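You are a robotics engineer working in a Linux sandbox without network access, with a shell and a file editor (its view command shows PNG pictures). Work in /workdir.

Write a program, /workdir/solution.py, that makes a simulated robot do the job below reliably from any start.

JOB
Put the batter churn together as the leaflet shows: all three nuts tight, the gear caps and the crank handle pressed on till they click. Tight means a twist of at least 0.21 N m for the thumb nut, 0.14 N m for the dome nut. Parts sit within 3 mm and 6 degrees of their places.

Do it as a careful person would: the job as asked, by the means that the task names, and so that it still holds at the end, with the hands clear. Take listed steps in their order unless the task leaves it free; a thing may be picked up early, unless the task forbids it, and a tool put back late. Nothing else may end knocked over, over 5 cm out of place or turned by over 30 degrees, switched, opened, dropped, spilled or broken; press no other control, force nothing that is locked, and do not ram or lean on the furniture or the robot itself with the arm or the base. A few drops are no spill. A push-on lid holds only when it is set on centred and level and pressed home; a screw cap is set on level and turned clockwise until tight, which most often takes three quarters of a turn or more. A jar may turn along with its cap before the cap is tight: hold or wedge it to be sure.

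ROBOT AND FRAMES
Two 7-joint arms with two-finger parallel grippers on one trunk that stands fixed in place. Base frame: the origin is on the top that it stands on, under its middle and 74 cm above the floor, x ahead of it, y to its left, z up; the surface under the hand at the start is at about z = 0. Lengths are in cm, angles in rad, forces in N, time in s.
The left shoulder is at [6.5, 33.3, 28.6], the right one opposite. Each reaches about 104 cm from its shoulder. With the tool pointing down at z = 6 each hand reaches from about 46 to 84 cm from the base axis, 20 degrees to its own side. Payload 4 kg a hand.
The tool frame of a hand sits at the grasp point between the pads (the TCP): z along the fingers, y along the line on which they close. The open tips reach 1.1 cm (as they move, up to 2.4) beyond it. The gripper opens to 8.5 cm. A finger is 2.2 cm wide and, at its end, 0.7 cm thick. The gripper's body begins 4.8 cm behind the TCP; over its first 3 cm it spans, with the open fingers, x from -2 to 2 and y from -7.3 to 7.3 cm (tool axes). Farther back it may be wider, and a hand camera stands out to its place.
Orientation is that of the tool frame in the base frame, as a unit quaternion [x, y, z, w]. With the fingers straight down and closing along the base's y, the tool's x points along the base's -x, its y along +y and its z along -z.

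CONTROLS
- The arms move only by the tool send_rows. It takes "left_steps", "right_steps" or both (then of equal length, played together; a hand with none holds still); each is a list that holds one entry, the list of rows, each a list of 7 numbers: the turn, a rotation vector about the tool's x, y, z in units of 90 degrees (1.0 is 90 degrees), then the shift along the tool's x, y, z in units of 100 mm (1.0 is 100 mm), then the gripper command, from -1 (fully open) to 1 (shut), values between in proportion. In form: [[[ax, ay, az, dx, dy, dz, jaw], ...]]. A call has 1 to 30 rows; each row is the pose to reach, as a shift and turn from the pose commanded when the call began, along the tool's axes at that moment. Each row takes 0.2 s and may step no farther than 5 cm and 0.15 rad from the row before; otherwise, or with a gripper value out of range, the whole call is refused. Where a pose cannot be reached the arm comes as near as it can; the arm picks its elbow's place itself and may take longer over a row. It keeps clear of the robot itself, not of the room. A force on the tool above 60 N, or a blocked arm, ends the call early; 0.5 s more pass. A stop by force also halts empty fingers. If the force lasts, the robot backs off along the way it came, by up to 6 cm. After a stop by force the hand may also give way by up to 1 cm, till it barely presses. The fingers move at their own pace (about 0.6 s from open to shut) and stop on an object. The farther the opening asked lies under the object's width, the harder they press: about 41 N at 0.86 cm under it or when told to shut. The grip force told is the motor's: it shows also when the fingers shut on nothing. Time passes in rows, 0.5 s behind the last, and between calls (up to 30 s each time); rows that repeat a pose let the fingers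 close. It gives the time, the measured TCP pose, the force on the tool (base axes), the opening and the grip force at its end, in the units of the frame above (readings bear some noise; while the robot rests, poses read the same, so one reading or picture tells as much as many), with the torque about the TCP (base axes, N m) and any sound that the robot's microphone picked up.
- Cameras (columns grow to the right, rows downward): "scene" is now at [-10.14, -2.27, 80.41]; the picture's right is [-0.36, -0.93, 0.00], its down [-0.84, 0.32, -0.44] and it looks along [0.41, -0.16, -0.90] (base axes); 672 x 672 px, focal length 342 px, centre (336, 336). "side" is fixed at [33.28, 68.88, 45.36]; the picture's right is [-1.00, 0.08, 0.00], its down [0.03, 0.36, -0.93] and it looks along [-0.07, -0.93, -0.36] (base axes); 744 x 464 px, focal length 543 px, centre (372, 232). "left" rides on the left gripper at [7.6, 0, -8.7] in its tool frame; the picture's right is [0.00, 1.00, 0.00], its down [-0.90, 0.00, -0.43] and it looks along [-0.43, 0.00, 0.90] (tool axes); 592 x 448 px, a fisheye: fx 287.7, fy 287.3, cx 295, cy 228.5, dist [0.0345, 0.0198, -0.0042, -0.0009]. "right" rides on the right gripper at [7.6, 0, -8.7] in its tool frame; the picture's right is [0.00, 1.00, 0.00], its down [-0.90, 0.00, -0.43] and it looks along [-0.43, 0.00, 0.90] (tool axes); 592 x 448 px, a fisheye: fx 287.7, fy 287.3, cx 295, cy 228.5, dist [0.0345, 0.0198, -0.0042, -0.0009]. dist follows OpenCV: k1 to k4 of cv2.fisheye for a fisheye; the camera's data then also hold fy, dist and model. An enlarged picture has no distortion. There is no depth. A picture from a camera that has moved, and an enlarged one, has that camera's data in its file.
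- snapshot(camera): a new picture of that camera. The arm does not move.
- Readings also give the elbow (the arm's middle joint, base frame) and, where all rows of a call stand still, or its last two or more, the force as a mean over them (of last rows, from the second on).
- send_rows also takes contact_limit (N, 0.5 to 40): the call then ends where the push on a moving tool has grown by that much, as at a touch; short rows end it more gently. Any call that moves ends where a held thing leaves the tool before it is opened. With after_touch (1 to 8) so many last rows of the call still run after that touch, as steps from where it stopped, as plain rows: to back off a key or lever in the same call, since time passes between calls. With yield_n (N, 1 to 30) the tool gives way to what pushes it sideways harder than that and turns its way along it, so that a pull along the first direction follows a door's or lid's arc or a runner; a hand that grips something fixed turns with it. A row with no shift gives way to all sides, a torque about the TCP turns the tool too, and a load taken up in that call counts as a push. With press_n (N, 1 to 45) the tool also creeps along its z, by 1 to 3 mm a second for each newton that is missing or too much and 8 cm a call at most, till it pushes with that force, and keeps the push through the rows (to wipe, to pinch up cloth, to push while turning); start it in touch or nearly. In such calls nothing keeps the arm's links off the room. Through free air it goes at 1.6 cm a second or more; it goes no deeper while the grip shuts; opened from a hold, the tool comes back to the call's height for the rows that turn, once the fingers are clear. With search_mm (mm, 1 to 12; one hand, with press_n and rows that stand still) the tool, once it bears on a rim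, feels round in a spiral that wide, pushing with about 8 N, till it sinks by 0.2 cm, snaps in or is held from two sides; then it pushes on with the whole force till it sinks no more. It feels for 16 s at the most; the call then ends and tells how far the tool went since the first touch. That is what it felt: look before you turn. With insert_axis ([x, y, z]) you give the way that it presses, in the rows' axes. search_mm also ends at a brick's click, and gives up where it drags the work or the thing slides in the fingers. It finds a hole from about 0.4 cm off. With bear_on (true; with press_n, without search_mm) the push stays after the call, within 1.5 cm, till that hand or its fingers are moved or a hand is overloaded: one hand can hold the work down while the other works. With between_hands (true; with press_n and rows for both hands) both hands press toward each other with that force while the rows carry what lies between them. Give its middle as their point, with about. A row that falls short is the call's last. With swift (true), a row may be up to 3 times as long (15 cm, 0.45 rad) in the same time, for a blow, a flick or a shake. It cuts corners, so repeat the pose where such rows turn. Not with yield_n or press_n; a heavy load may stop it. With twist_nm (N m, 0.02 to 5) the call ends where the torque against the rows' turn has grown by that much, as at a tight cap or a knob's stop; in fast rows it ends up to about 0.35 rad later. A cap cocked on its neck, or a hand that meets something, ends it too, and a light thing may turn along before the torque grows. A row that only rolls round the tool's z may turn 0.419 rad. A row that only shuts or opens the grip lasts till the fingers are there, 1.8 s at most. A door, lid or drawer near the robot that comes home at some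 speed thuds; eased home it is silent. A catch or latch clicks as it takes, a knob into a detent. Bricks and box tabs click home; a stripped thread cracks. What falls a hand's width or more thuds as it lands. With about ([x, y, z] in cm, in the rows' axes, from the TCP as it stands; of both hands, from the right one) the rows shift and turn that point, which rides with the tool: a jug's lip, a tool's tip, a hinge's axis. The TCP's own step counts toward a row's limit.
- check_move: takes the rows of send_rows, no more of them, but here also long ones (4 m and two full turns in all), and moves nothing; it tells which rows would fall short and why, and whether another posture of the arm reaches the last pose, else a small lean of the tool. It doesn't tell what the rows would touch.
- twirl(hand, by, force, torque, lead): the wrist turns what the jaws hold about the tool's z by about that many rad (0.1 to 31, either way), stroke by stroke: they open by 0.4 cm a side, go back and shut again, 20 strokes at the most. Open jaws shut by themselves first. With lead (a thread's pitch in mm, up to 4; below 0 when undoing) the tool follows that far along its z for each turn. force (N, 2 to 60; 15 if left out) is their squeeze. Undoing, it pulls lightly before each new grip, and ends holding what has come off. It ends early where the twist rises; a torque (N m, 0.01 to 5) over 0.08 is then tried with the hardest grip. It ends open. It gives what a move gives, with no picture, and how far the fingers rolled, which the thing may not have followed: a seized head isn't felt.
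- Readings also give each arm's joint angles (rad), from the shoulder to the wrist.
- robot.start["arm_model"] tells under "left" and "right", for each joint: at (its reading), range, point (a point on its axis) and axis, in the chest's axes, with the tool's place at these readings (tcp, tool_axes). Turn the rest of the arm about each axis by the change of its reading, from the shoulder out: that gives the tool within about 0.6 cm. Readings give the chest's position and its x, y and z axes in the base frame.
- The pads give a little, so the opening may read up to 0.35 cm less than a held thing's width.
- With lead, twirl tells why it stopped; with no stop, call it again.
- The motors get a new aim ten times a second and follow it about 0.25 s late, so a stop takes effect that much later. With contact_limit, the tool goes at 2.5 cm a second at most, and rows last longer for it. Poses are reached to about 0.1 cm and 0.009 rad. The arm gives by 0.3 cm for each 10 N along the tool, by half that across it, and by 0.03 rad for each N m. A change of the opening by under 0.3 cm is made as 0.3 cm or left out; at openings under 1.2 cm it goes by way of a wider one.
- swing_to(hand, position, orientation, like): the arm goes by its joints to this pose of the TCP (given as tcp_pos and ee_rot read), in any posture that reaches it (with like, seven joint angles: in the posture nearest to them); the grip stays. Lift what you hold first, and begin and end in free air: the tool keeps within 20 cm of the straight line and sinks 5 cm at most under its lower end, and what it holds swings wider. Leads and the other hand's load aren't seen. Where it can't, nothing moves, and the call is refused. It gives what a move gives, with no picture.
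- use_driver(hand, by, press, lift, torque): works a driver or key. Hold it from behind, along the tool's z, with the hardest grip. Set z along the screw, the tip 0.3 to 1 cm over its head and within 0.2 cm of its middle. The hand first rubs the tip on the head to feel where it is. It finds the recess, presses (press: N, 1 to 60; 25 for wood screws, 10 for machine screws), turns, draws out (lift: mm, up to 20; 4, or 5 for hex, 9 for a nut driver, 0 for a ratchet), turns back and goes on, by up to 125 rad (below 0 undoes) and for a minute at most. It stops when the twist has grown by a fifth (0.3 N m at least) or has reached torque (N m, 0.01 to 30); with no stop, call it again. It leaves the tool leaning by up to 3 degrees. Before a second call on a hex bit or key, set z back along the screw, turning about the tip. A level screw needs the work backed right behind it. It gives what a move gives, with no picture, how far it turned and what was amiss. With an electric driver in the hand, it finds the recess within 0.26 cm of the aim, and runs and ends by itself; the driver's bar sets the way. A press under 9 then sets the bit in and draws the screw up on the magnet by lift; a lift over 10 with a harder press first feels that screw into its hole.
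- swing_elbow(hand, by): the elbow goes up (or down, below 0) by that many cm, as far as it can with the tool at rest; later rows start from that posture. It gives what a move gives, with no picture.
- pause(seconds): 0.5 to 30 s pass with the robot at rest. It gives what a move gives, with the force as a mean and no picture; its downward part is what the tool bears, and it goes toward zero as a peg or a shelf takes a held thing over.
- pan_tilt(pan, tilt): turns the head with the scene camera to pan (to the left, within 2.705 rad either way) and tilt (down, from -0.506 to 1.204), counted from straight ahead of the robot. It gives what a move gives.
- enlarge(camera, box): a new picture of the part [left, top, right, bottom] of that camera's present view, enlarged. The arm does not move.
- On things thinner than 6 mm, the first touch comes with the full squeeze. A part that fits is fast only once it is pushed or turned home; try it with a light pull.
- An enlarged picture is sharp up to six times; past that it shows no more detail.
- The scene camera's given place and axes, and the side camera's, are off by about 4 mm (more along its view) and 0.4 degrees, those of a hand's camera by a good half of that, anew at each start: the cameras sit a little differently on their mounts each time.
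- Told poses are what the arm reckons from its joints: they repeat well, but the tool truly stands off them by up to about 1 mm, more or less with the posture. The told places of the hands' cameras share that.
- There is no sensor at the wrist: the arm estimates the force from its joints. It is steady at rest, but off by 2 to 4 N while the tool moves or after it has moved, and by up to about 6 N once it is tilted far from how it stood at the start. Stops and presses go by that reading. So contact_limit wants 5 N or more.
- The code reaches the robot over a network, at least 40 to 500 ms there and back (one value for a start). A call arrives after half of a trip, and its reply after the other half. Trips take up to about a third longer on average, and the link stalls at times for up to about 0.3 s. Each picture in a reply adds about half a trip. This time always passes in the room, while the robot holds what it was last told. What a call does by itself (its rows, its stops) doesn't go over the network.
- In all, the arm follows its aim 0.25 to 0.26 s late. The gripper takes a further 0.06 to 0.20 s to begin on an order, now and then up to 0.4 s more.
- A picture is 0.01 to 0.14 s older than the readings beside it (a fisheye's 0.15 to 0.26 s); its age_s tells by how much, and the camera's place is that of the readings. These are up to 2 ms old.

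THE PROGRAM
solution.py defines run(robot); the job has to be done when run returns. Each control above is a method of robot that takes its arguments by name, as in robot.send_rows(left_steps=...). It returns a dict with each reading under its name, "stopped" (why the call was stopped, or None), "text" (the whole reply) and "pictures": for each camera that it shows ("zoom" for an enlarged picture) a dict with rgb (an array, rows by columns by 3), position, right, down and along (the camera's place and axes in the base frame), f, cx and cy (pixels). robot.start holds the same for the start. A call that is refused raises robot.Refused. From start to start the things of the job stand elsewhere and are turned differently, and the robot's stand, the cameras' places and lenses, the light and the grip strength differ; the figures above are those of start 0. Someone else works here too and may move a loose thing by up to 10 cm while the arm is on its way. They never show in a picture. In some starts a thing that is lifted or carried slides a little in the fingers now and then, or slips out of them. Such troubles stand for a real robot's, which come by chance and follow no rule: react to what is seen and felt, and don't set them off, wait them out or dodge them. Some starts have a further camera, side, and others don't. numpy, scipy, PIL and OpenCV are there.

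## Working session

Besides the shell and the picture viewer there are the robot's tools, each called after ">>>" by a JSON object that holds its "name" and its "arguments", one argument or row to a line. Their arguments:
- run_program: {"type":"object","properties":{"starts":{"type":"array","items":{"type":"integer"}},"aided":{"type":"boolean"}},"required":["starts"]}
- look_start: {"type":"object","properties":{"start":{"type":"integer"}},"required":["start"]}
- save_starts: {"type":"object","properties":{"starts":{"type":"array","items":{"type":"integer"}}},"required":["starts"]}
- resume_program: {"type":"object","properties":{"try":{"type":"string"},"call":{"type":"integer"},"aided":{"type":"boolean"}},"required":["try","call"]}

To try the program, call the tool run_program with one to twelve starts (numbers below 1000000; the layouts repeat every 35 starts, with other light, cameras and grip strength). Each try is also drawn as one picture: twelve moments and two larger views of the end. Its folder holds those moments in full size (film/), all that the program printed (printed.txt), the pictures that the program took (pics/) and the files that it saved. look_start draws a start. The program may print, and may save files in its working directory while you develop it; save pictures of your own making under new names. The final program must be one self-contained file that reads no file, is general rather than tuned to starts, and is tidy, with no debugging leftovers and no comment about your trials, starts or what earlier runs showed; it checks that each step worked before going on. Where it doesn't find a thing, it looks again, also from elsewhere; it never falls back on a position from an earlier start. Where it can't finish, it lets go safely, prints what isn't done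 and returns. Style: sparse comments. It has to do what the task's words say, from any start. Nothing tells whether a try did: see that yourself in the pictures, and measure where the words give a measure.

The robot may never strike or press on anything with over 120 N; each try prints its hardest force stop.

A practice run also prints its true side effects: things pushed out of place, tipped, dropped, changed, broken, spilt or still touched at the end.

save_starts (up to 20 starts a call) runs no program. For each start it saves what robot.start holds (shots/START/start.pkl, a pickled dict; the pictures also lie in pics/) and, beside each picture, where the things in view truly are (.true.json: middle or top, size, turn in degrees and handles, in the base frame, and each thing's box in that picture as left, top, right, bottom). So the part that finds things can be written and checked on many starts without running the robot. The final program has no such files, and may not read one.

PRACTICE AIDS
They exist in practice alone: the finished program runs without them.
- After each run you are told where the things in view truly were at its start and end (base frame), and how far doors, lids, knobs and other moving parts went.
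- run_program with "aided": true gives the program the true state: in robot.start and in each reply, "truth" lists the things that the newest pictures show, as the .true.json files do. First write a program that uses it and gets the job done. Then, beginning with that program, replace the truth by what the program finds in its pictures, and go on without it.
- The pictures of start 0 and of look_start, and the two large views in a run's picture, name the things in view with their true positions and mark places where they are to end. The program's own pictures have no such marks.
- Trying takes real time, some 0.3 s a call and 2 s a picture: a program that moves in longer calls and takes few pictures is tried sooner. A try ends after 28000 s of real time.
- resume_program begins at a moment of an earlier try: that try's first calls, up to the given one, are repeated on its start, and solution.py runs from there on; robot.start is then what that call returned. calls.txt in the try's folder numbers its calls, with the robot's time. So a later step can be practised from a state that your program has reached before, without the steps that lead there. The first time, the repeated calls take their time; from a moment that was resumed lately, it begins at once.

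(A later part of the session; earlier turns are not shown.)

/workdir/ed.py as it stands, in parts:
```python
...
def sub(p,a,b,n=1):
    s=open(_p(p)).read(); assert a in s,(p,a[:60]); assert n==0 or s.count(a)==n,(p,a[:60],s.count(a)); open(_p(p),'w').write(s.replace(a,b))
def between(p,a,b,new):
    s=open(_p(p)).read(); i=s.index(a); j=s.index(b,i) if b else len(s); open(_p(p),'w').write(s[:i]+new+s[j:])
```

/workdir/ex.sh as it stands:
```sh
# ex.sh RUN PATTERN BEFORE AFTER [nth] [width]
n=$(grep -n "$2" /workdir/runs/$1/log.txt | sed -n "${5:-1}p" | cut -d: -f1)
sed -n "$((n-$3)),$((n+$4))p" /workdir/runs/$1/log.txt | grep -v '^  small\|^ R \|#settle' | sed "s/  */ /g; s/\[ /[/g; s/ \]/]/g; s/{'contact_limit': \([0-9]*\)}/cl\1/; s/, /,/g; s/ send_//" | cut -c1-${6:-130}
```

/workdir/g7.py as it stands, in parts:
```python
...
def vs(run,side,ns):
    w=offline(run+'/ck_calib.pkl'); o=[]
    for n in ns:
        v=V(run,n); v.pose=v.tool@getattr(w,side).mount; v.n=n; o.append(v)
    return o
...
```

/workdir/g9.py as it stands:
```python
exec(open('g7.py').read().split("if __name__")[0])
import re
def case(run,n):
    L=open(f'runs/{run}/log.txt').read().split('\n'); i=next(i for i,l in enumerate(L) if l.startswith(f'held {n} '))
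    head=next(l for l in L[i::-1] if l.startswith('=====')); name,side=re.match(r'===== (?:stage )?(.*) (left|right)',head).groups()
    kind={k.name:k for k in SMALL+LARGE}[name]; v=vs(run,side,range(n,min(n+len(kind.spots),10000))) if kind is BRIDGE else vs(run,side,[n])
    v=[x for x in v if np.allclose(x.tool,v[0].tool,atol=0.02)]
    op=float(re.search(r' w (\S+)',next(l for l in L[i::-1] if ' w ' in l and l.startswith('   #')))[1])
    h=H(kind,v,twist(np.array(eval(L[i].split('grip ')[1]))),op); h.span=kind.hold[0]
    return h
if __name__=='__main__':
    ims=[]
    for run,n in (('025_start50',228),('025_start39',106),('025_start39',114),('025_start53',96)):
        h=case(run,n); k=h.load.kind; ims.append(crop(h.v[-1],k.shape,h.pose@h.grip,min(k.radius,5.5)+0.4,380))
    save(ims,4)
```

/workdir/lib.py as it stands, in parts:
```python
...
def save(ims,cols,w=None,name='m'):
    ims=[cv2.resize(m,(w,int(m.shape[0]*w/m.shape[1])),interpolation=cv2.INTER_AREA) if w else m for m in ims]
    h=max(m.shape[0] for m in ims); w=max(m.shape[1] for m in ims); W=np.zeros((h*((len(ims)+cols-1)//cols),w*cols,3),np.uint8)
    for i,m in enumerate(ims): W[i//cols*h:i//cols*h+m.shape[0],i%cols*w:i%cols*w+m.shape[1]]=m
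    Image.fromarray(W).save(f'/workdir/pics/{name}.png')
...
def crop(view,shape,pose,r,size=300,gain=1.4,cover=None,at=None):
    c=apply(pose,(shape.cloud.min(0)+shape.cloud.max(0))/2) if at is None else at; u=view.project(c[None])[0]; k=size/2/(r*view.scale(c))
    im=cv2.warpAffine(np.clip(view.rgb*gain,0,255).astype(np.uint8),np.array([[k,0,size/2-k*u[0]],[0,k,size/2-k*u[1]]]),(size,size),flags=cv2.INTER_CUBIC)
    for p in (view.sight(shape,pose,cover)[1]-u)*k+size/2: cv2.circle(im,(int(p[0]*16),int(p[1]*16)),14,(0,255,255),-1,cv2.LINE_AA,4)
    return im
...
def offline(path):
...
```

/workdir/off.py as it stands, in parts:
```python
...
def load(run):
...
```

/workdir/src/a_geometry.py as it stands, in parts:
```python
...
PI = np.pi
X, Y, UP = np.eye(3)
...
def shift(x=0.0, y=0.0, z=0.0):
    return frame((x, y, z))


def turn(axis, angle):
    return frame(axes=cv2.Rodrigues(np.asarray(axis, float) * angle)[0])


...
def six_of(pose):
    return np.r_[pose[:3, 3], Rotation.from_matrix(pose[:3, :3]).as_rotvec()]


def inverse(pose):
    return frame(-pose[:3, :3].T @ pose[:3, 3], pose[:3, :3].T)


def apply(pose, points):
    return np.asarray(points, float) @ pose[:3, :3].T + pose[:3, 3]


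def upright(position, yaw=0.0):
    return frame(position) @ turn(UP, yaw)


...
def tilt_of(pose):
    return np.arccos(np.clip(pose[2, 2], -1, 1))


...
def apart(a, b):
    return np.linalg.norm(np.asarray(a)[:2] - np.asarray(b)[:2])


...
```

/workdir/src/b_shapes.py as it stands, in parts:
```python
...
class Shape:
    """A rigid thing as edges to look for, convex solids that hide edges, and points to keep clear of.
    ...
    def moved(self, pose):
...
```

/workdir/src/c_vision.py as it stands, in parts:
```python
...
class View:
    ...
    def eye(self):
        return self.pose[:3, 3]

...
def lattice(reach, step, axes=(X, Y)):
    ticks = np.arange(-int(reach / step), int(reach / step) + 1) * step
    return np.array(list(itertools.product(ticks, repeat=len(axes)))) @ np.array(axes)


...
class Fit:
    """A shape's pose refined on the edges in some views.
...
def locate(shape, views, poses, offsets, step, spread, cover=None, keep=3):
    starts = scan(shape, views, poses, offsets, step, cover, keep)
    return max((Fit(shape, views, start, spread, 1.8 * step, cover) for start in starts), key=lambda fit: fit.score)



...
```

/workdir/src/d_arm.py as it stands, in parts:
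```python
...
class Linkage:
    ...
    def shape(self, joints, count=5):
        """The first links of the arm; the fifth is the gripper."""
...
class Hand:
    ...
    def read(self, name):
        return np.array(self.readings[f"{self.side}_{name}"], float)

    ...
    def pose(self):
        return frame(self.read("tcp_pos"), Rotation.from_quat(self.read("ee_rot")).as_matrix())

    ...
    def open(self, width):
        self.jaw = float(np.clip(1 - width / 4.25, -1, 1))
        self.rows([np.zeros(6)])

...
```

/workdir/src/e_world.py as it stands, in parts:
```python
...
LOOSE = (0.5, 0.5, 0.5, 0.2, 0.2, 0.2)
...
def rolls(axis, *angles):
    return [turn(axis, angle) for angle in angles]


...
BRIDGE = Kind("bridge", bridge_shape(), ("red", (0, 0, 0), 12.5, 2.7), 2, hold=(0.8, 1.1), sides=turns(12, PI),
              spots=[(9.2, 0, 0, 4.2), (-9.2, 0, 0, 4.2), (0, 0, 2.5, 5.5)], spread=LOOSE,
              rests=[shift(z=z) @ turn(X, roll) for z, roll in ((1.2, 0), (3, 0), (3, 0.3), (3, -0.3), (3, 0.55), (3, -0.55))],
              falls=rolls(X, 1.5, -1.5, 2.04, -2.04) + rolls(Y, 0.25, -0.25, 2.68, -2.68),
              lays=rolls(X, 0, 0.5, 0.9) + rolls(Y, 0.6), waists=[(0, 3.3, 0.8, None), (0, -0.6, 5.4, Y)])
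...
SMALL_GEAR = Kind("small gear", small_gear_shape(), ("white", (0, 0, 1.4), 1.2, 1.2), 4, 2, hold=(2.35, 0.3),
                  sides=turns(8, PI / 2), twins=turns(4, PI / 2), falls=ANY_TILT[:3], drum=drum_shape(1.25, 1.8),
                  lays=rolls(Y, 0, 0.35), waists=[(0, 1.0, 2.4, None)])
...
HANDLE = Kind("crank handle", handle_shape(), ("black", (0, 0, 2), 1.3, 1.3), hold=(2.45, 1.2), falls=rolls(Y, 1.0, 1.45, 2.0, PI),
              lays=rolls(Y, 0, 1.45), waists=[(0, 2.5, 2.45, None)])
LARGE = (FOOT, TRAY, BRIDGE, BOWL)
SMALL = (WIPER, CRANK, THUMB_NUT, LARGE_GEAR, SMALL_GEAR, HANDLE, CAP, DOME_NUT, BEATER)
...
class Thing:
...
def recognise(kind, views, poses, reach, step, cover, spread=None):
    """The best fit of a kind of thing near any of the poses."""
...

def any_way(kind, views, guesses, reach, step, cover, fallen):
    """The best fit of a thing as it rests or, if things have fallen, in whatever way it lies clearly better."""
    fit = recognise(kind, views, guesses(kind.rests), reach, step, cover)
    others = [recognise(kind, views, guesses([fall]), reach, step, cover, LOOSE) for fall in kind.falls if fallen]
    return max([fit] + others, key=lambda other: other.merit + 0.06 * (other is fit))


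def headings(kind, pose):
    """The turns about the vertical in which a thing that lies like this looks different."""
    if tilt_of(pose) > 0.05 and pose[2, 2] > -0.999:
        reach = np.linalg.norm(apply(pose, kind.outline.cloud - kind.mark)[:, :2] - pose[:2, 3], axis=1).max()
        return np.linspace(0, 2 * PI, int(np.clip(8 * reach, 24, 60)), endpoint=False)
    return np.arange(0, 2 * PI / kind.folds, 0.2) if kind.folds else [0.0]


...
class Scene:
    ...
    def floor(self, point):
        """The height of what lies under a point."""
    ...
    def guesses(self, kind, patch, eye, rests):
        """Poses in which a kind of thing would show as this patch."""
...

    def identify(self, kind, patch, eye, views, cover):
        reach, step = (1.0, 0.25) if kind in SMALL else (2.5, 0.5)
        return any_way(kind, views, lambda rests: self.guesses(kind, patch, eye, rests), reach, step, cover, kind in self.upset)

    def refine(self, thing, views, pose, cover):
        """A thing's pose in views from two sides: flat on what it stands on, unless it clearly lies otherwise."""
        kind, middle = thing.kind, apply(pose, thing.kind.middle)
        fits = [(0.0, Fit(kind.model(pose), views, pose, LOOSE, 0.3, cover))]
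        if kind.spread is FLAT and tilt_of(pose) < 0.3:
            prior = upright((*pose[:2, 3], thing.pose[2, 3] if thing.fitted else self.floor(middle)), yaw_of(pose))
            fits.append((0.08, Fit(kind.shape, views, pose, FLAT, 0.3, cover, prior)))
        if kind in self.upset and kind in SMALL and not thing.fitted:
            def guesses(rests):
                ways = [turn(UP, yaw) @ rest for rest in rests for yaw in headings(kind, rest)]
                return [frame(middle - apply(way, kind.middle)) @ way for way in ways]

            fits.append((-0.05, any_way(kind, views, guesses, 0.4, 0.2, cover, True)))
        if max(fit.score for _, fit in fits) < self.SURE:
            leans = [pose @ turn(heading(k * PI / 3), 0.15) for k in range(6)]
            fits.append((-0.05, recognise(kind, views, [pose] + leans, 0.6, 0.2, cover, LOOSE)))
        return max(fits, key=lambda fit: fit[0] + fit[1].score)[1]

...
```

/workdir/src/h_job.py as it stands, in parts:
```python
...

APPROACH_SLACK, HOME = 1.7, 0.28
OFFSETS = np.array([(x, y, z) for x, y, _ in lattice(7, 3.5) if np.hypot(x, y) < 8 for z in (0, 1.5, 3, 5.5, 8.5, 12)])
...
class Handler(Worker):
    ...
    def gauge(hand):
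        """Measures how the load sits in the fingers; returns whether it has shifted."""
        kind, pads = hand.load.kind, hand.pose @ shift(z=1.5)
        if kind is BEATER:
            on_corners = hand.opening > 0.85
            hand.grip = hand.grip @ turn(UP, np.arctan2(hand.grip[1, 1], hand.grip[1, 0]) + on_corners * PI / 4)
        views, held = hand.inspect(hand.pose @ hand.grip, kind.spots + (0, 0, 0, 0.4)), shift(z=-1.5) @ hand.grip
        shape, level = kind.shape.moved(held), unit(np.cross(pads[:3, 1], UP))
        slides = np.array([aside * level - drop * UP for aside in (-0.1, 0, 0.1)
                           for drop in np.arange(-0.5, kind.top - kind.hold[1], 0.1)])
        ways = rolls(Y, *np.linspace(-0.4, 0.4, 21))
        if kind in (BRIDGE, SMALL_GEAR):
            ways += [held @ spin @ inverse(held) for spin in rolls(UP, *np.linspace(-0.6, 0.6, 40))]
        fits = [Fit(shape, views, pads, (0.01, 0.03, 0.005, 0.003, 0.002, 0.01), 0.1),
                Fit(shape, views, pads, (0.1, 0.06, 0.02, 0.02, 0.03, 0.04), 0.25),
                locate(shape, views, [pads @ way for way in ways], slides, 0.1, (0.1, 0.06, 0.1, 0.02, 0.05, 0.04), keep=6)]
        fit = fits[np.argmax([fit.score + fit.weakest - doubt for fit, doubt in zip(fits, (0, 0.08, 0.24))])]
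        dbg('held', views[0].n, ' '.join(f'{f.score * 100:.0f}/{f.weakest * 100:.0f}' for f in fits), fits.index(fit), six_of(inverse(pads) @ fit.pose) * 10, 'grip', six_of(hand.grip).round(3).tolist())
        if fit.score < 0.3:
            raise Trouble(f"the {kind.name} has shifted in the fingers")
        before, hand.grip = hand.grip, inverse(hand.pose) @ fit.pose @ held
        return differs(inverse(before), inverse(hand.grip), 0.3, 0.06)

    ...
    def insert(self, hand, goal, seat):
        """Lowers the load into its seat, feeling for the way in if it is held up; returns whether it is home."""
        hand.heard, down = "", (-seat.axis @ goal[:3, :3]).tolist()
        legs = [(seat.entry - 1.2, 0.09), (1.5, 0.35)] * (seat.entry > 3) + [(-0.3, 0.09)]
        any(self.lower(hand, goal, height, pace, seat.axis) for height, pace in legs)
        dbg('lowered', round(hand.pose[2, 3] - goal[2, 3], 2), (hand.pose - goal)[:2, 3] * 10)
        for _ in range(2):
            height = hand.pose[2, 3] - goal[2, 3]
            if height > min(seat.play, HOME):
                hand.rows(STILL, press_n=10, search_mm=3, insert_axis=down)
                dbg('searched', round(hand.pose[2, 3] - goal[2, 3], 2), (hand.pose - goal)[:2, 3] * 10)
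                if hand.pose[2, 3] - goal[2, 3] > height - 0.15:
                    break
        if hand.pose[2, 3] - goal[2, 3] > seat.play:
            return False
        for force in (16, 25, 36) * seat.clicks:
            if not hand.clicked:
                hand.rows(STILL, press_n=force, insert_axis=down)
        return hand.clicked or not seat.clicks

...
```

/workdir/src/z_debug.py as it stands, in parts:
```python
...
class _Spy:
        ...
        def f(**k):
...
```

```bash
cd /workdir; grep "crank handle" runs/027_start81/truth.txt | sed -n 6,17p; cat > q1.py <<'E'
exec(open('g9.py').read().split("if __name__")[0])
ims=[]
for n in (271,272,273):
    h=case('027_start81',n); g=h.grip; ims.append(crop(h.v[-1],HANDLE.shape,h.pose@g,3,380,2.0)); Handler.gauge(h); ims.append(crop(h.v[-1],HANDLE.shape,h.pose@h.grip,3,380,2.0))
save(ims,6,260)
E
python q1.py
```

```text
932 crank handle [20.4, -27.2, 6.7] -102.0 1
933 crank handle [18.8, -15.9, 7.7] -100.0 11
934 crank handle [28.3, 16.4, 23.2] -124.0 4
936 crank handle [28.3, 16.4, 23.2] -124.0 4
937 crank handle [24.7, 16.1, 22.8] -173.0 21
939 crank handle [24.7, 16.1, 22.8] -173.0 21
940 crank handle [24.7, 16.1, 22.8] -173.0 21
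941 crank handle [24.8, 16.1, 22.8] -173.0 21
942 crank handle [24.8, 16.1, 22.8] -173.0 21
943 crank handle [24.7, 5.6, 19.7] -173.0 21
945 crank handle [24.7, 5.6, 19.7] -173.0 21
946 crank handle [24.6, 9.1, 19.8] -172.0 21Traceback (most recent call last):
  File "/workdir/q1.py", line 1, in <module>
    exec(open('g9.py').read().split("if __name__")[0])
    ~~~~^^^^^^^^^^^^^^^^^^^^^^^^^^^^^^^^^^^^^^^^^^^^^^
  File "<string>", line 1
    exec(open('g7.py').read().split("
                                    ^
SyntaxError: unterminated string literal (detected at line 1)
```

View /workdir/pics/m.png

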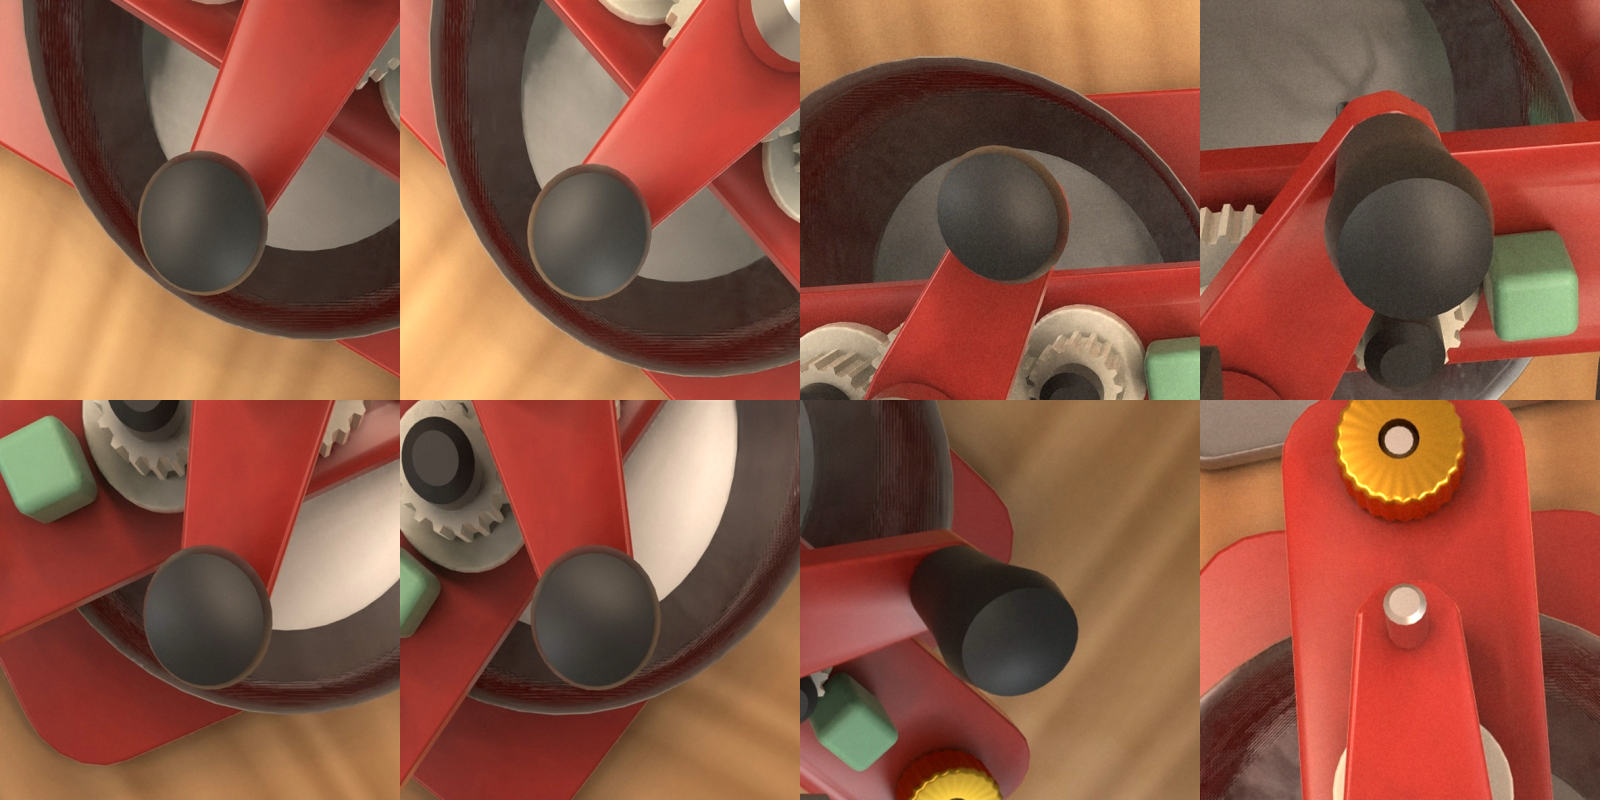

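```bash
cd /workdir; sed -i '1s/.*/from g9 import */' q1.py; python q1.py
```

```text
held 271 57/23 78/76 84/83 1 [-0.44  0.02 -0.14 -0.08  0.08 -0.05]
held 272 32/14 43/31 69/43 2 [ 0.88 -0.07 -5.43  0.   -4.3   0.  ]
held 273 56/42 57/39 67/43 0 [-0.01  0.01 -0.   -0.    0.   -0.  ]
```

View /workdir/pics/m.png

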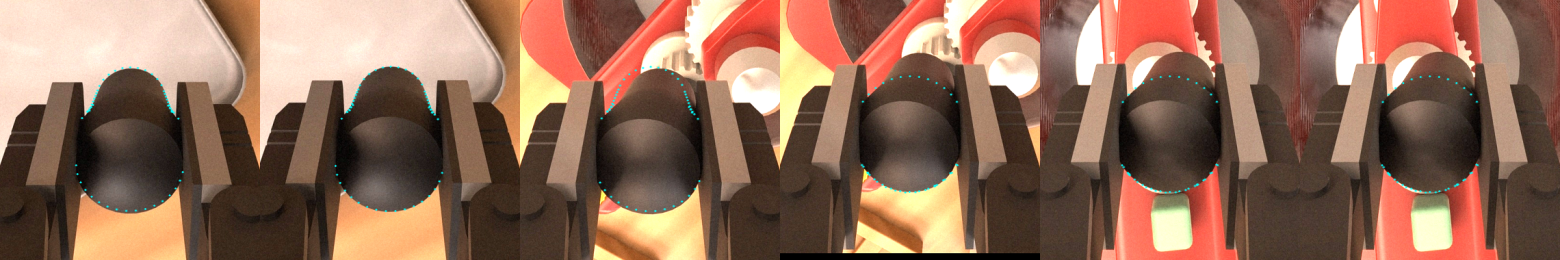

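```bash
cd /workdir; for r in 45 53; do echo == $r; grep -n "wiper does not sit" runs/027_start$r/log.txt | head -3;  sh ex.sh 027_start$r "wiper does not sit" 26 22 1 120 | grep -v "^ #"; done; echo == 48; sh ex.sh 027_start48 "dome nut does not go home" 75 32 1 120 | grep -v "^ #" | sed 's/ grip \[.*//'
```

```text
== 45
478:TROUBLE the wiper does not sit in its place
near 176 0.68 264 0.73 [41.11 11.21 0.76] tilt 1.495
grip 1.82
held 177 66/26 78/55 78/53 1 [0.81 -0.33 0.04 0.04 -0.21 0.01] grip [1.332,0.003,2.487,-1.476,-1.412,1.07]
held 178 45/25 48/31 25/12 1 [-0.2 -0.01 -0.01 -0.01 0.09 -0.03] grip [1.405,-0.034,2.47,-1.488,-1.428,1.055]
track 179 0.6 329 [1.4 -0.95 0.59 -0. -0.01 0.03]
seat 180 0.55 127 [1.22 2.57 -0.64 -0. -0. -0.11]
lowered 0.13 [0.01 -0.75]
LEFT 460 bowl wiper [26.9,-22.1,8.9] 47.0 0
confirm 182 0.32 0.41 69 [0.11 0.5 1.36 -0.01 0.09 0.] [26.98 -22.07 11.57]
TROUBLE the wiper does not sit in its place
===== wiper left 2.71 lean 0.15 [26.3 -21.41 9.09]
far wiper 183 0.57 72 [0.07 0.7 0.01 0.11 -0.01 0.12]
near 184 0.69 144 0.72 [26.9 -22.14 11.39] tilt 0.03
grip 1.6
held 185 43/1 60/50 62/52 1 [-0.62 0.07 -0.02 0.05 0.03 -0.02] grip [-0.223,-0.001,2.781,-3.132,0.005,-0.233]
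held 186 49/40 49/40 48/39 0 [0.02 0.13 0. -0.01 0. -0.] grip [-0.266,0.0,2.782,-3.128,0.008,-0.228]
track 187 0.64 400 [-1.84 -0.02 -0.03 -0. 0. -0.21]
seat 188 0.77 149 [0.64 0.4 -1.01 0. -0. 0.07]
== 53
461:TROUBLE the wiper does not sit in its place
564:TROUBLE the wiper does not sit in its place
near 170 0.7 224 0.69 [43.84 11.75 0.8] tilt 1.539
TRUTH 435 bowl wiper [45.7,9.8,0.8] 135.0 88 -> [45.8,9.8,0.9] -161.0 88
grip 1.64
held 171 70/27 81/54 81/54 1 [0.2 -0.43 -0. 0.08 0.16 -0.04] grip [1.01,0.002,2.969,0.03,-2.174,-0.016]
held 172 62/30 73/39 73/38 1 [0.07 -0.13 0.01 -0.13 -0.08 -0.05] grip [1.073,-0.052,2.92,0.032,-2.159,-0.026]
track 173 0.59 388 [-0.67 -0.5 -0.44 -0. 0.01 -0.1]
seat 174 0.74 204 [-0.89 0.15 -0.5 -0. -0. 0.11]
lowered 0.15 [0.3 0.19]
LEFT 454 bowl wiper [33.4,-26.9,8.9] 91.0 0
confirm 176 0.57 0.76 52 [1. -0.43 1.57 -0.07 -0.07 -0.] [33.48 -26.72 11.61]
TROUBLE the wiper does not sit in its place
===== wiper right 3.03 lean 0.4 [33.51 -27.77 9.]
far wiper 177 0.74 72 [-0.01 0.02 0.07 0.01 -0.32 0.05]
TROUBLE the wiper has moved
===== wiper left 2.84 lean 0.45 [33.48 -26.9 8.93]
far wiper 178 0.82 61 [-0.07 0.11 -0. 0.01 0.02 0.01]
near 179 0.76 118 0.68 [33.35 -27. 11.58] tilt 0.035
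grip 1.6
held 180 51/32 63/52 66/52 1 [-0.17 -0.56 0.01 0.06 -0.08 -0.21] grip [-0.725,-0.013,2.843,-0.002,2.691,0.006]
== 48
lowered 0.7 [-0.67 -0.29]
searched -0.39 [-0.27 -2.19]
LEFT 862 crank arm [36.6,4.7,16.5] -96.0 11
TRUTH 862 crank arm [36.7,4.7,16.7] -96.0 1 -> [36.6,4.7,16.5] -96.0 11
confirm 270 0.5 0.7 128 [0.42 -0.18 0.12 0.1 0.22 -0.] [36.87 7.33 15.61]
CHECKPOINT crankarm1 call 865 real 5954
===== dome nut right 0.33 lean 0.0 [35.41 -9.68 1.29]
far dome nut 271 0.9 83 [0.01 0. -0.01 -0. 0. 0.]
near 272 0.61 174 0.8 [35.4 -9.65 0.39] tilt 0.001
grip 2.35
held 273 86/82 87/82 41/35 0 [-0.03 -0.19 0. -0. -0. -0.]
held 274 12/3 49/43 39/24 1 [1.44 0.09 0.07 0.01 -0.24 0.01]
track 275 0.55 356 [-0.67 0.37 -0.05 -0. 0. 0.]
seat 276 0.68 60 [-0.32 0.53 -0.07 0. 0. 0.]
TRUTH 891 small gear [40.1,7.0,13.0] -94.0 0 -> [40.3,7.0,13.0] -89.0 0
lowered 0.39 [0.19 1.2]
searched 0.32 [0.09 1.7]
held 278 15/3 53/50 31/25 1 [0.64 0.07 0.06 -0. 0. 0.01]
track 279 0.57 361 [-0.22 0.1 -0.23 -0. 0. 0.02]
seat 280 0.66 60 [-0.2 0.3 0.01 0. 0. 0.]
TRUTH 907 small gear [40.3,7.0,13.0] -89.0 0 -> [40.2,7.1,13.0] -96.0 0
lowered 0.35 [0.05 0.96]
searched 0.33 [0.25 1.36]
held 282 16/3 53/50 30/25 1 [0.71 0.04 0.04 -0.01 -0.06 0.]
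track 283 0.57 361 [0.06 0.05 -0.18 -0. 0. 0.]
seat 284 0.86 60 [-0.11 0.25 -0.3 0. -0. 0.]
lowered 0.34 [0.18 1.11]
searched 0.32 [0.28 1.51]
TROUBLE the dome nut does not go home
held 286 40/26 52/44 34/14 1 [0.38 -0.3 0.05 0.01 -0.01 -0.03]
track 287 0.63 379 [0.25 -0.84 -0.19 0. 0. -0.03]
seat 288 0.61 60 [-0.69 0.63 0.12 -0. 0. -0.]
lowered 0.3 [0.32 0.49]
searched 0.21 [0.12 0.19]
held 290 47/43 54/50 30/18 1 [-0.08 -0.22 0.05 -0.01 -0.15 -0.03]
track 291 0.56 368 [-0.1 1.02 -0.22 -0. 0. 0.03]
seat 292 0.77 57 [-0.47 0.23 -0.89 0. 0. -0.]
lowered 0.37 [-0.36 0.91]
searched 0.28 [-0.86 0.41]
held 294 15/3 57/53 27/17 1 [0.54 -0.15 0.12 -0.02 -0.17 -0.02]
track 295 0.6 377 [-0.25 -0.53 -0.26 0.01 0.01 -0.01]
```

```bash
cd /workdir; for r in 81 74; do echo == $r;  sh ex.sh 027_start$r "had slid to the ends" 22 0 1 130 | grep -v "^ #"; grep "churn bridge" runs/027_start$r/truth.txt | head -8; done
```

```text
== 81
far bridge 62 0.69 352 [0.01 0.18 0.22 -0.02 -0.02 0.01]
near 67 0.68 585 0.74 [16.14 46.32 2.81] tilt 0.041
TRUTH 141 churn bridge [16.1,46.3,5.3] -86.0 0 -> [16.2,46.3,5.3] -86.0 2
grip 0.82
TRUTH CHAOS drop bridge 5.6
LEFT 143 churn bridge [16.0,46.3,5.3] -85.0 0
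TRUTH 143 churn bridge [16.1,46.3,9.7] -86.0 2 -> [16.0,46.3,5.3] -85.0 0
held 68 4/3 11/5 74/69 2 [-18.99 2.59 39.34 -0.16 -0.02 -0.13] grip [-1.118,-0.012,3.711,-3.058,-0.001,-0.705]
LEFT 150 churn bridge [16.2,46.4,5.3] -86.0 0
TROUBLE the bridge had slid to the ends of the fingers
141 churn bridge [16.2, 46.3, 5.3] -86.0 2
142 churn bridge [16.1, 46.3, 9.7] -86.0 2
143 churn bridge [16.0, 46.3, 5.3] -85.0 0
144 churn bridge [16.2, 46.3, 5.3] -85.0 0
146 churn bridge [16.2, 46.3, 5.3] -85.0 0
147 churn bridge [16.2, 46.3, 5.3] -85.0 0
148 churn bridge [16.2, 46.3, 5.3] -85.0 0
149 churn bridge [16.2, 46.4, 5.3] -86.0 0
== 74
far bridge 86 0.75 376 [0.03 0.06 0.43 -0. -0.01 -0.]
near 91 0.71 640 0.78 [21.08 33.04 1.18] tilt 0.003
grip 0.8
TRUTH CHAOS drop bridge 1.4
LEFT 166 churn bridge [21.1,33.1,3.7] 88.0 0
TRUTH 166 churn bridge [21.1,33.1,8.2] 88.0 0 -> [21.1,33.1,3.7] 88.0 0
held 92 8/3 17/6 78/74 2 [0.64 -0.25 45.54 0.03 -0.02 -0.03] grip [-0.009,-0.0,3.437,3.115,0.41,0.002]
LEFT 173 churn bridge [21.1,33.1,3.7] 88.0 0
TROUBLE the bridge had slid to the ends of the fingers
165 churn bridge [21.1, 33.1, 8.2] 88.0 0
166 churn bridge [21.1, 33.1, 3.7] 88.0 0
167 churn bridge [21.1, 33.1, 3.7] 88.0 0
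169 churn bridge [21.1, 33.1, 3.7] 88.0 0
170 churn bridge [21.1, 33.1, 3.7] 88.0 0
171 churn bridge [21.1, 33.1, 3.7] 88.0 0
172 churn bridge [21.1, 33.1, 3.7] 88.0 0
207 churn bridge [18.9, 40.0, 3.7] 87.0 0
```

```bash
cd /workdir; cp -r src src_bak6; cat > e11.py <<'E'
from ed import *
between('src/e_world.py','def any_way(','def headings(','')
sub('src/e_world.py','''    def identify(self, kind, patch, eye, views, cover):
        reach, step = (1.0, 0.25) if kind in SMALL else (2.5, 0.5)
        return any_way(kind, views, lambda rests: self.guesses(kind, patch, eye, rests), reach, step, cover, kind in self.upset)
''','''    def doubt(self, kind, pose):
        """How much it tells against a pose that a fallen thing would reach into what it lies on."""
        points = apply(pose, kind.shape.cloud)
        lowest = points[points[:, 2].argmin()]
        return 0.4 * max(0, self.floor(lowest + UP) - lowest[2] - 0.2) * (tilt_of(pose) > 0.8)

    def any_way(self, kind, views, guesses, reach, step, cover):
        """The best fit of a thing as it rests or, if such things have fallen, in whatever way it lies clearly better."""
        fit = recognise(kind, views, guesses(kind.rests), reach, step, cover)
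        others = [recognise(kind, views, guesses([fall]), reach, step, cover, LOOSE) for fall in kind.falls if kind in self.upset]
        return max([fit] + others, key=lambda other: other.merit + (0.06 if other is fit else -self.doubt(kind, other.pose)))

    def identify(self, kind, patch, eye, views, cover):
        reach, step = (1.0, 0.25) if kind in SMALL else (2.5, 0.5)
        return self.any_way(kind, views, lambda rests: self.guesses(kind, patch, eye, rests), reach, step, cover)
''')
sub('src/e_world.py','any_way(kind, views, guesses, 0.4, 0.2, cover, True)','self.any_way(kind, views, guesses, 0.4, 0.2, cover)')
sub('src/e_world.py','return max(fits, key=lambda fit: fit[0] + fit[1].score)[1]','return max(fits, key=lambda fit: fit[0] + fit[1].score - self.doubt(kind, fit[1].pose))[1]')
E
cat ed.py; python e11.py; grep -n "any_way" src/*.py | cut -c1-90
cat > q2.py <<'E'
from g9 import *
import re,sys
def cases(run):
    L=open(f'runs/{run}/log.txt').read().split('\n')
    for i,l in enumerate(L):
        m=re.match(r'near (\d+) (\S+) (\d+) (\S+) \[(.*)\] tilt (\S+)',l)
        if m and float(m[6])>0.8:
            far=next(x for x in L[i::-1] if x.startswith('far ')); name,nf=re.match(r'far (\D*) (\d+)',far).groups()
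            head=next(x for x in L[i::-1] if x.startswith('=====')); side='left' if ' left' in head else 'right'
            if name not in('beater',): yield name,side,int(nf),int(m[1]),np.array(m[5].split(),float),float(m[6]),float(m[2])
K={k.name:k for k in SMALL+LARGE}
for run in sorted(glob.glob('runs/027*')):
    run=run[5:]
    w=offline(run+'/ck_calib.pkl'); 
    for name,side,nf,nn,p,tilt,score in cases(run):
        k=K[name]
        if k in LARGE: continue
        v=vs(run,side,[nf,nn]); w.scene.upset={k}
        best=max((recognise(k,v,[upright(p,y)@turn(Y,tilt)@turn(UP,r) for y in np.arange(0,6.28,0.2) for r in ((0,) if not k.folds else (0,PI/2,-PI/2,PI))],0.2,0.2,None,LOOSE),),key=lambda f:f.score)
        fit=w.scene.refine(Thing(k,best.pose),v,best.pose,Shape())
        print(run[9:],name,nn,'was',round(tilt,2),score,'redo',round(best.score,2),'doubt',round(w.scene.doubt(k,best.pose),2),'now',round(tilt_of(fit.pose),2),round(fit.score,2),flush=True)
E
timeout 550 python q2.py
```

```text
def _p(p): return '/workdir/src/'+p+('' if p.endswith('.py') else '.py')
def sub(p,a,b,n=1):
    s=open(_p(p)).read(); assert a in s,(p,a[:60]); assert n==0 or s.count(a)==n,(p,a[:60],s.count(a)); open(_p(p),'w').write(s.replace(a,b))
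def between(p,a,b,new):
    s=open(_p(p)).read(); i=s.index(a); j=s.index(b,i) if b else len(s); open(_p(p),'w').write(s[:i]+new+s[j:])
src/e_world.py:180:def any_way(kind, views, guesses, reach, step, cover, fallen):
src/e_world.py:298:        return any_way(kind, views, lambda rests: self.guesses(kind, pa
src/e_world.py:312:            fits.append((-0.05, any_way(kind, views, guesses, 0.4, 0.2,Traceback (most recent call last):
  File "/workdir/e11.py", line 2, in <module>
    between('src/e_world.py','def any_way(','def headings(','')
    ~~~~~~~^^^^^^^^^^^^^^^^^^^^^^^^^^^^^^^^^^^^^^^^^^^^^^^^^^^^
  File "/workdir/ed.py", line 5, in between
    s=open(_p(p)).read(); i=s.index(a); j=s.index(b,i) if b else len(s); open(_p(p),'w').write(s[:i]+new+s[j:])
      ~~~~^^^^^^^
FileNotFoundError: [Errno 2] No such file or directory: '/workdir/src/src/e_world.py'
Traceback (most recent call last):
  File "/workdir/q2.py", line 21, in <module>
    print(run[9:],name,nn,'was',round(tilt,2),score,'redo',round(best.score,2),'doubt',round(w.scene.doubt(k,best.pose),2),'now',round(tilt_of(fit.pose),2),round(fit.score,2),flush=True)
                                                                                             ^^^^^^^^^^^^^
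AttributeError: 'Scene' object has no attribute 'doubt'
```

```bash
cd /workdir; sed -i "s#'src/e_world.py'#'e_world'#g" e11.py; python e11.py; timeout 570 python q2.py
```

```text
36 wiper 140 was 1.58 0.48 redo 0.43 doubt 0.0 now 1.58 0.43
36 wiper 146 was 1.47 0.59 redo 0.43 doubt 0.0 now 1.46 0.43
36 wiper 150 was 1.49 0.78 redo 0.69 doubt 0.0 now 1.5 0.69
37 wiper 154 was 1.5 0.65 redo 0.6 doubt 0.0 now 1.49 0.6
37 wiper 158 was 1.49 0.77 redo 0.76 doubt 0.0 now 1.48 0.76
37 dome nut 284 was 2.19 0.9 redo 0.89 doubt 0.0 now 2.19 0.89
37 dome nut 292 was 1.48 0.81 redo 0.79 doubt 0.0 now 1.48 0.8
41 crank handle 287 was 1.46 0.5 redo 0.52 doubt 0.0 now 1.47 0.52
45 wiper 168 was 1.55 0.71 redo 0.64 doubt 0.0 now 1.55 0.63
45 wiper 172 was 1.49 0.52 redo 0.51 doubt 0.0 now 1.5 0.51
45 wiper 176 was 1.5 0.68 redo 0.65 doubt 0.0 now 1.49 0.65
45 dome nut 302 was 3.14 0.69 redo 0.7 doubt 0.0 now 3.14 0.7
45 dome nut 316 was 1.57 0.77 redo 0.75 doubt 0.0 now 1.57 0.75
48 wiper 131 was 1.47 0.61 redo 0.58 doubt 0.0 now 1.48 0.57
48 wiper 133 was 1.5 0.67 redo 0.64 doubt 0.0 now 1.5 0.63
53 wiper 162 was 1.53 0.67 redo 0.61 doubt 0.0 now 1.53 0.61
53 wiper 170 was 1.54 0.7 redo 0.57 doubt 0.09 now 1.55 0.67
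53 wiper 194 was 1.52 0.66 redo 0.6 doubt 0.0 now 1.52 0.61
53 crank arm 301 was 3.05 0.74 redo 0.77 doubt 0.47 now 0.07 0.59
53 crank arm 303 was 3.01 0.78 redo 0.81 doubt 0.47 now 3.09 0.8
53 crank arm 310 was 3.1 0.68 redo 0.73 doubt 0.5 now 0.2 0.39
53 crank arm 340 was 2.95 0.66 redo 0.7 doubt 0.0 now 2.95 0.69
53 crank arm 342 was 2.94 0.56 redo 0.54 doubt 0.0 now 2.93 0.54
73 crank handle 288 was 1.45 0.71 redo 0.73 doubt 0.0 now 1.45 0.7
73 crank handle 292 was 1.46 0.52 redo 0.51 doubt 0.0 now 1.46 0.52
73 crank handle 298 was 1.44 0.58 redo 0.42 doubt 0.0 now 1.43 0.59
73 crank handle 302 was 1.44 0.52 redo 0.52 doubt 0.0 now 1.44 0.5
73 crank handle 306 was 1.46 0.7 redo 0.7 doubt 0.0 now 1.45 0.69
73 crank handle 337 was 2.64 0.44 redo 0.43 doubt 0.0 now 2.64 0.47
73 crank handle 341 was 1.45 0.66 redo 0.66 doubt 0.0 now 1.45 0.68
73 crank handle 343 was 1.45 0.79 redo 0.79 doubt 0.0 now 1.45 0.79
79 wiper 159 was 1.51 0.6 redo 0.58 doubt 0.0 now 1.51 0.58
79 wiper 166 was 1.49 0.52 redo 0.53 doubt 0.0 now 1.49 0.53
79 dome nut 284 was 2.19 0.83 redo 0.84 doubt 0.0 now 2.2 0.82
79 dome nut 303 was 1.57 0.71 redo 0.71 doubt 0.0 now 1.57 0.7
79 dome nut 305 was 1.57 0.61 redo 0.63 doubt 0.0 now 1.57 0.63
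81 wiper 137 was 1.53 0.68 redo 0.65 doubt 0.0 now 1.54 0.65
81 crank arm 221 was 3.04 0.7 redo 0.69 doubt 0.42 now 0.19 0.46
81 crank arm 223 was 3.11 0.65 redo 0.64 doubt 0.48 now 0.25 0.24
81 crank arm 228 was 3.08 0.81 redo 0.82 doubt 0.48 now 0.16 0.53
81 crank arm 230 was 3.08 0.78 redo 0.77 doubt 0.53 now 3.07 0.77
81 crank arm 235 was 3.07 0.8 redo 0.82 doubt 0.45 now 0.14 0.5
81 crank arm 237 was 3.1 0.7 redo 0.64 doubt 0.49 now 0.22 0.34
84 wiper 149 was 1.54 0.42 redo 0.3 doubt 0.05 now 1.54 0.3
84 wiper 153 was 1.53 0.4 redo 0.32 doubt 0.0 now 1.54 0.32
84 wiper 157 was 1.49 0.29 redo 0.26 doubt 0.06 now 1.54 0.29
84 wiper 178 was 1.54 0.6 redo 0.45 doubt 0.0 now 1.54 0.46
84 wiper 182 was 1.53 0.66 redo 0.65 doubt 0.0 now 1.54 0.65
84 wiper 186 was 1.5 0.57 redo 0.56 doubt 0.0 now 1.49 0.56
84 crank arm 362 was 2.95 0.42 redo 0.36 doubt 0.0 now 2.96 0.37
```

```bash
cd /workdir; cp src/h_job.py /tmp/h_old.py; cat > e12.py <<'E'
from ed import *
sub('h_job','''        for _ in range(2):
            height = hand.pose[2, 3] - goal[2, 3]
            if height > min(seat.play, HOME):
''','''        for _ in range(2):
            height = hand.pose[2, 3] - goal[2, 3]
            if height > min(seat.play, HOME) and apart(hand.pose[:3, 3], goal[:3, 3]) < ASTRAY:
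''')
sub('h_job','''        if hand.pose[2, 3] - goal[2, 3] > seat.play:
            return False
''','''        if not -0.9 < hand.pose[2, 3] - goal[2, 3] < seat.play or apart(hand.pose[:3, 3], goal[:3, 3]) > ASTRAY:
            return False
''')
sub('h_job','APPROACH_SLACK, HOME = 1.7, 0.28','APPROACH_SLACK, HOME, ASTRAY = 1.7, 0.28, 0.6')
sub('h_job','''        ways = rolls(Y, *np.linspace(-0.4, 0.4, 21))
''','''        ways = rolls(Y, *np.linspace(-0.4, 0.4, 21))
        ways += [cant @ way for cant in rolls(X, -0.16, -0.08, 0.08, 0.16) for way in ways[8:13:2]]
''')
E
python e12.py; grep -n "^def apart" -A3 src/a_geometry.py
grep -h "^searched" runs/02[5-7]*/log.txt | sed 's/[][]/ /g' | awk '{d=sqrt($3*$3+$4*$4); if (d>3.5 || $2<-0.6) print}' | head -30
cat > q3.py <<'E'
from g9 import *
import g9,g7,sys
def dbg(*a): global last; last=a
src=open('/tmp/h_old.py').read(); G=dict(globals()); G['dbg']=dbg; exec(src,G); old=G['Handler'].gauge
G2=dict(globals()); G2['dbg']=dbg; exec(open('src/h_job.py').read(),G2); new=G2['Handler'].gauge
tot=0
for run in sorted(glob.glob('runs/027*'))[int(sys.argv[1])::2]:
    run=run[5:]
    for l in open(f'runs/{run}/log.txt'):
        if not l.startswith('held'): continue
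        p=l.split(); n=int(p[1]); s=[sum(map(int,x.split('/'))) for x in p[2:5]]
        if max(s[:2])>125: continue
        r=[]
        for f in (old,new):
            h=case(run,n); k=h.load.kind
            for fk in (G,G2): pass
            try: f(h)
            except Trouble: pass
            r.append((h.grip,last[2:4]))
        tot+=1
        d=abs(apply(r[0][0],k.shape.cloud)-apply(r[1][0],k.shape.cloud)).max()
        if d>0.08: print(run,n,k.name,round(d,2),r[0][1],r[1][1],six_of(inverse(h.grip*0+r[0][0])@r[1][0]),flush=True)
print(tot)
E
(timeout 560 python q3.py 0 > o1.txt 2>&1 &  timeout 560 python q3.py 1 > o2.txt 2>&1; wait); cat o1.txt o2.txt
```

```text
92:def apart(a, b):
93-    return np.linalg.norm(np.asarray(a)[:2] - np.asarray(b)[:2])
94-
95-
searched -0.65  -4.22 -0.54 
searched -0.32  -2.51 -2.55 
searched 0.42  -2.32 -5.03 
searched -0.41   0.18 -4.23 
searched 0.66  -3.34 -1.54 
searched -0.23   0.19 -4.02 
searched 0.37  -7.16 -0.31 
searched 0.05  -5.86 -1.81 
searched 0.04  -3.67 -1.11 
searched 0.32   0.09 -6.28 
searched -3.64   -5.01 -19.88 
027_start41 288 crank handle 0.24 ('62/59 64/57 72/56', 0) ('62/59 64/57 78/71', 2) [-0.13  0.12  0.1   0.05  0.05  0.06]
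027_start48 255 crank arm 0.21 ('50/26 52/36 73/65', 2) ('50/26 52/36 70/65', 2) [-0.07 -0.1   0.09 -0.08  0.01  0.01]
027_start48 264 crank arm 0.14 ('46/37 49/35 67/59', 2) ('46/37 49/35 75/70', 2) [ 0.   -0.11 -0.01 -0.07 -0.01  0.01]
027_start73 265 crank arm 0.55 ('37/6 38/20 45/27', 1) ('37/6 38/20 61/46', 2) [-0.13 -0.14 -0.3  -0.15 -0.02  0.01]
027_start73 321 crank handle 0.65 ('20/8 38/21 41/23', 1) ('20/8 38/21 47/45', 2) [-0.24 -0.15  0.51 -0.04  0.1  -0.04]
92
027_start81 280 crank handle 0.5 ('30/24 32/20 44/39', 2) ('30/24 32/20 41/31', 0) [-0.08 -0.02 -0.43  0.02  0.05  0.01]
85
```

```bash
cd /workdir; cat > q1.py <<'E'
from g9 import *
ims=[]
for r,n in (('81',272),('73',265),('73',321),('48',255),('41',288)):
    h=case('027_start'+r,n); g=h.grip; k=h.load.kind; Handler.gauge(h); ims.append(crop(h.v[-1],k.shape,h.pose@h.grip,k.radius+0.6,380,2.0))
    if n==272:
        pads=h.pose@shift(z=1.5); shape=k.shape.moved(shift(z=-1.5)@g)
        for c in (-0.2,-0.1,0.1,0.2):
            f=locate(shape,h.v,[pads@turn(X,c)@w for w in rolls(Y,-.1,0,.1)],lattice(0.6,0.1,np.eye(3)),0.1,(0.1,0.1,0.1,0.05,0.05,0.04),keep=6); print(c,f.score,f.weakest,six_of(inverse(pads)@f.pose))
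            if c==-0.1: ims.append(crop(h.v[-1],shape,f.pose,k.radius+0.6,380,2.0))
save(ims,6,260)
E
python q1.py; grep -B6 -A14 "^held 265 " runs/027_start73/log.txt | grep -v "^   #" | cut -c1-110
```

```text
held 272 32/14 43/31 69/43 2 [ 0.88 -0.07 -5.43  0.   -4.3   0.  ]
-0.2 0.6518365475138138 0.5928176091853674 [ 0.02  0.09 -0.13 -0.17 -0.01  0.  ]
-0.1 0.6878173001455437 0.44764927094728835 [ 0.07  0.05 -0.17 -0.11 -0.01  0.  ]
0.1 0.41328454142588866 0.20085943042082408 [ 0.37 -0.27 -0.49  0.11 -0.    0.  ]
0.2 0.4768207582048294 0.26942871182693995 [-0.05 -0.1  -0.11  0.16 -0.11 -0.02]
held 265 37/6 38/20 61/46 2 [ 0.1  -0.44  3.19 -1.51  0.09 -0.09]
held 321 20/8 38/21 47/45 2 [ 0.12  0.07 -5.11 -0.73 -0.92  0.1 ]
held 255 50/26 52/36 70/65 2 [-1.61 -0.54  2.28  0.77  0.   -0.1 ]
held 288 62/59 64/57 78/71 2 [ 0.85  0.06 -0.91  0.73 -0.54 -0.23]
TRUTH 740 crank handle [28.1, -67.6, 2.2] -74.0 0 -> [26.5, -66.9, 2.2] -79.0 0
grip 3.28
TRUTH 741 crank handle [26.5, -66.9, 2.2] -79.0 0 -> [28.9, -66.4, 1.5] -83.0 83
held 265 36/6 39/20 44/26 1 [ 1.57 -0.39  0.1   0.04 -0.05 -0.04] grip [-0.041, -0.005, 2.539, -3.14, -0.006, 
held 266 34/15 33/19 41/28 0 [ 0.02  0.16  0.    0.   -0.    0.  ] grip [0.117, -0.029, 2.539, -3.138, -0.0, -
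track 267 0.57 346 [ 0.83 -1.38 -0.73 -0.    0.    0.03]
respin 268 0.79 178 [ 0.44  0.52  0.35 -0.02 -0.02 -0.03]
seat 269 0.56 310 [ 0.36  0.54  0.36 -0.   -0.01  0.01]
lowered 1.46 [0.05 0.29]
SLIDE 757 crank arm [ 2.54 -0.08  1.55] -> [ 2.46 -0.04  1.2 ] at [ 37.9 -20.1  17.1] -31.0 6
```

View /workdir/pics/m.png

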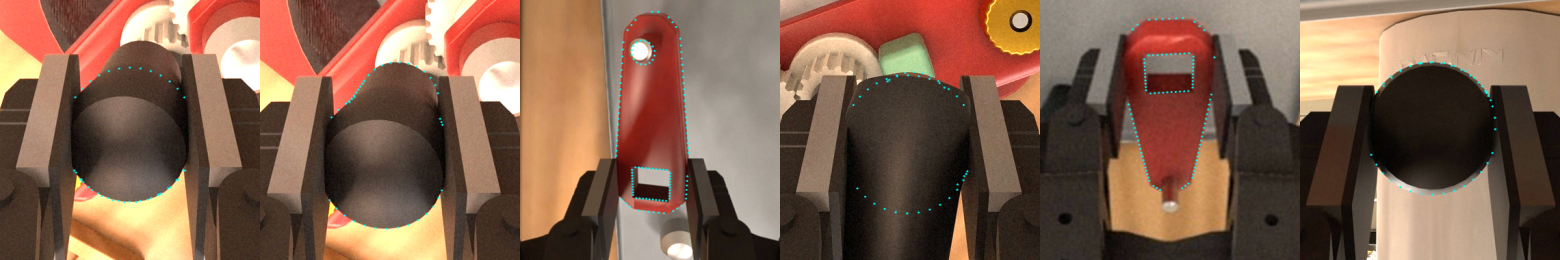

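```bash
cd /workdir; cat > e12.py <<'E'
from ed import *
between('h_job','''        ways = rolls(Y, *np.linspace(-0.4, 0.4, 21))
''','''        dbg('held\'''','''        ways = rolls(Y, *np.linspace(-0.4, 0.4, 21))
        cants = [cant @ way for cant in rolls(X, -0.16, -0.08, 0.08, 0.16) for way in ways[8:13:2]]
        if kind in (BRIDGE, SMALL_GEAR):
            ways += [held @ spin @ inverse(held) for spin in rolls(UP, *np.linspace(-0.6, 0.6, 40))]
        fits = [Fit(shape, views, pads, (0.01, 0.03, 0.005, 0.003, 0.002, 0.01), 0.1),
                Fit(shape, views, pads, (0.1, 0.06, 0.02, 0.02, 0.03, 0.04), 0.25),
                locate(shape, views, [pads @ way for way in ways], slides, 0.1, (0.1, 0.06, 0.1, 0.02, 0.05, 0.04), keep=6),
                locate(shape, views, [pads @ cant for cant in cants], slides, 0.1, (0.1, 0.1, 0.1, 0.05, 0.05, 0.04), keep=4)]
        fit = fits[np.argmax([fit.score + fit.weakest - doubt for fit, doubt in zip(fits, (0, 0.08, 0.24, 0.3))])]
''')
E
python e12.py
(timeout 570 python q3.py 0 > o1.txt 2>&1 &  timeout 570 python q3.py 1 > o2.txt 2>&1; wait); cat o1.txt o2.txt | sed 's/027_start//'
```

```text
48 264 crank arm 0.21 ('46/37 49/35 67/59', 2) ('46/37 49/35 67/59 72/63', 3) [-0.04 -0.1   0.09 -0.06  0.04  0.01]
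73 265 crank arm 0.54 ('37/6 38/20 45/27', 1) ('37/6 38/20 45/27 62/45', 3) [-0.12 -0.12 -0.3  -0.13 -0.03  0.  ]
73 321 crank handle 0.65 ('20/8 38/21 41/23', 1) ('20/8 38/21 41/23 45/42', 3) [-0.22 -0.11  0.52 -0.03  0.1  -0.04]
84 289 crank arm 0.16 ('58/42 61/49 72/64', 2) ('58/42 61/49 72/64 73/71', 3) [-0.05 -0.1   0.07 -0.06  0.01  0.01]
92
81 272 crank handle 1.08 ('32/14 43/31 69/43', 2) ('32/14 43/31 69/43 73/57', 3) [ 0.75 -0.85 -0.14 -0.32 -0.3  -0.05]
85
```

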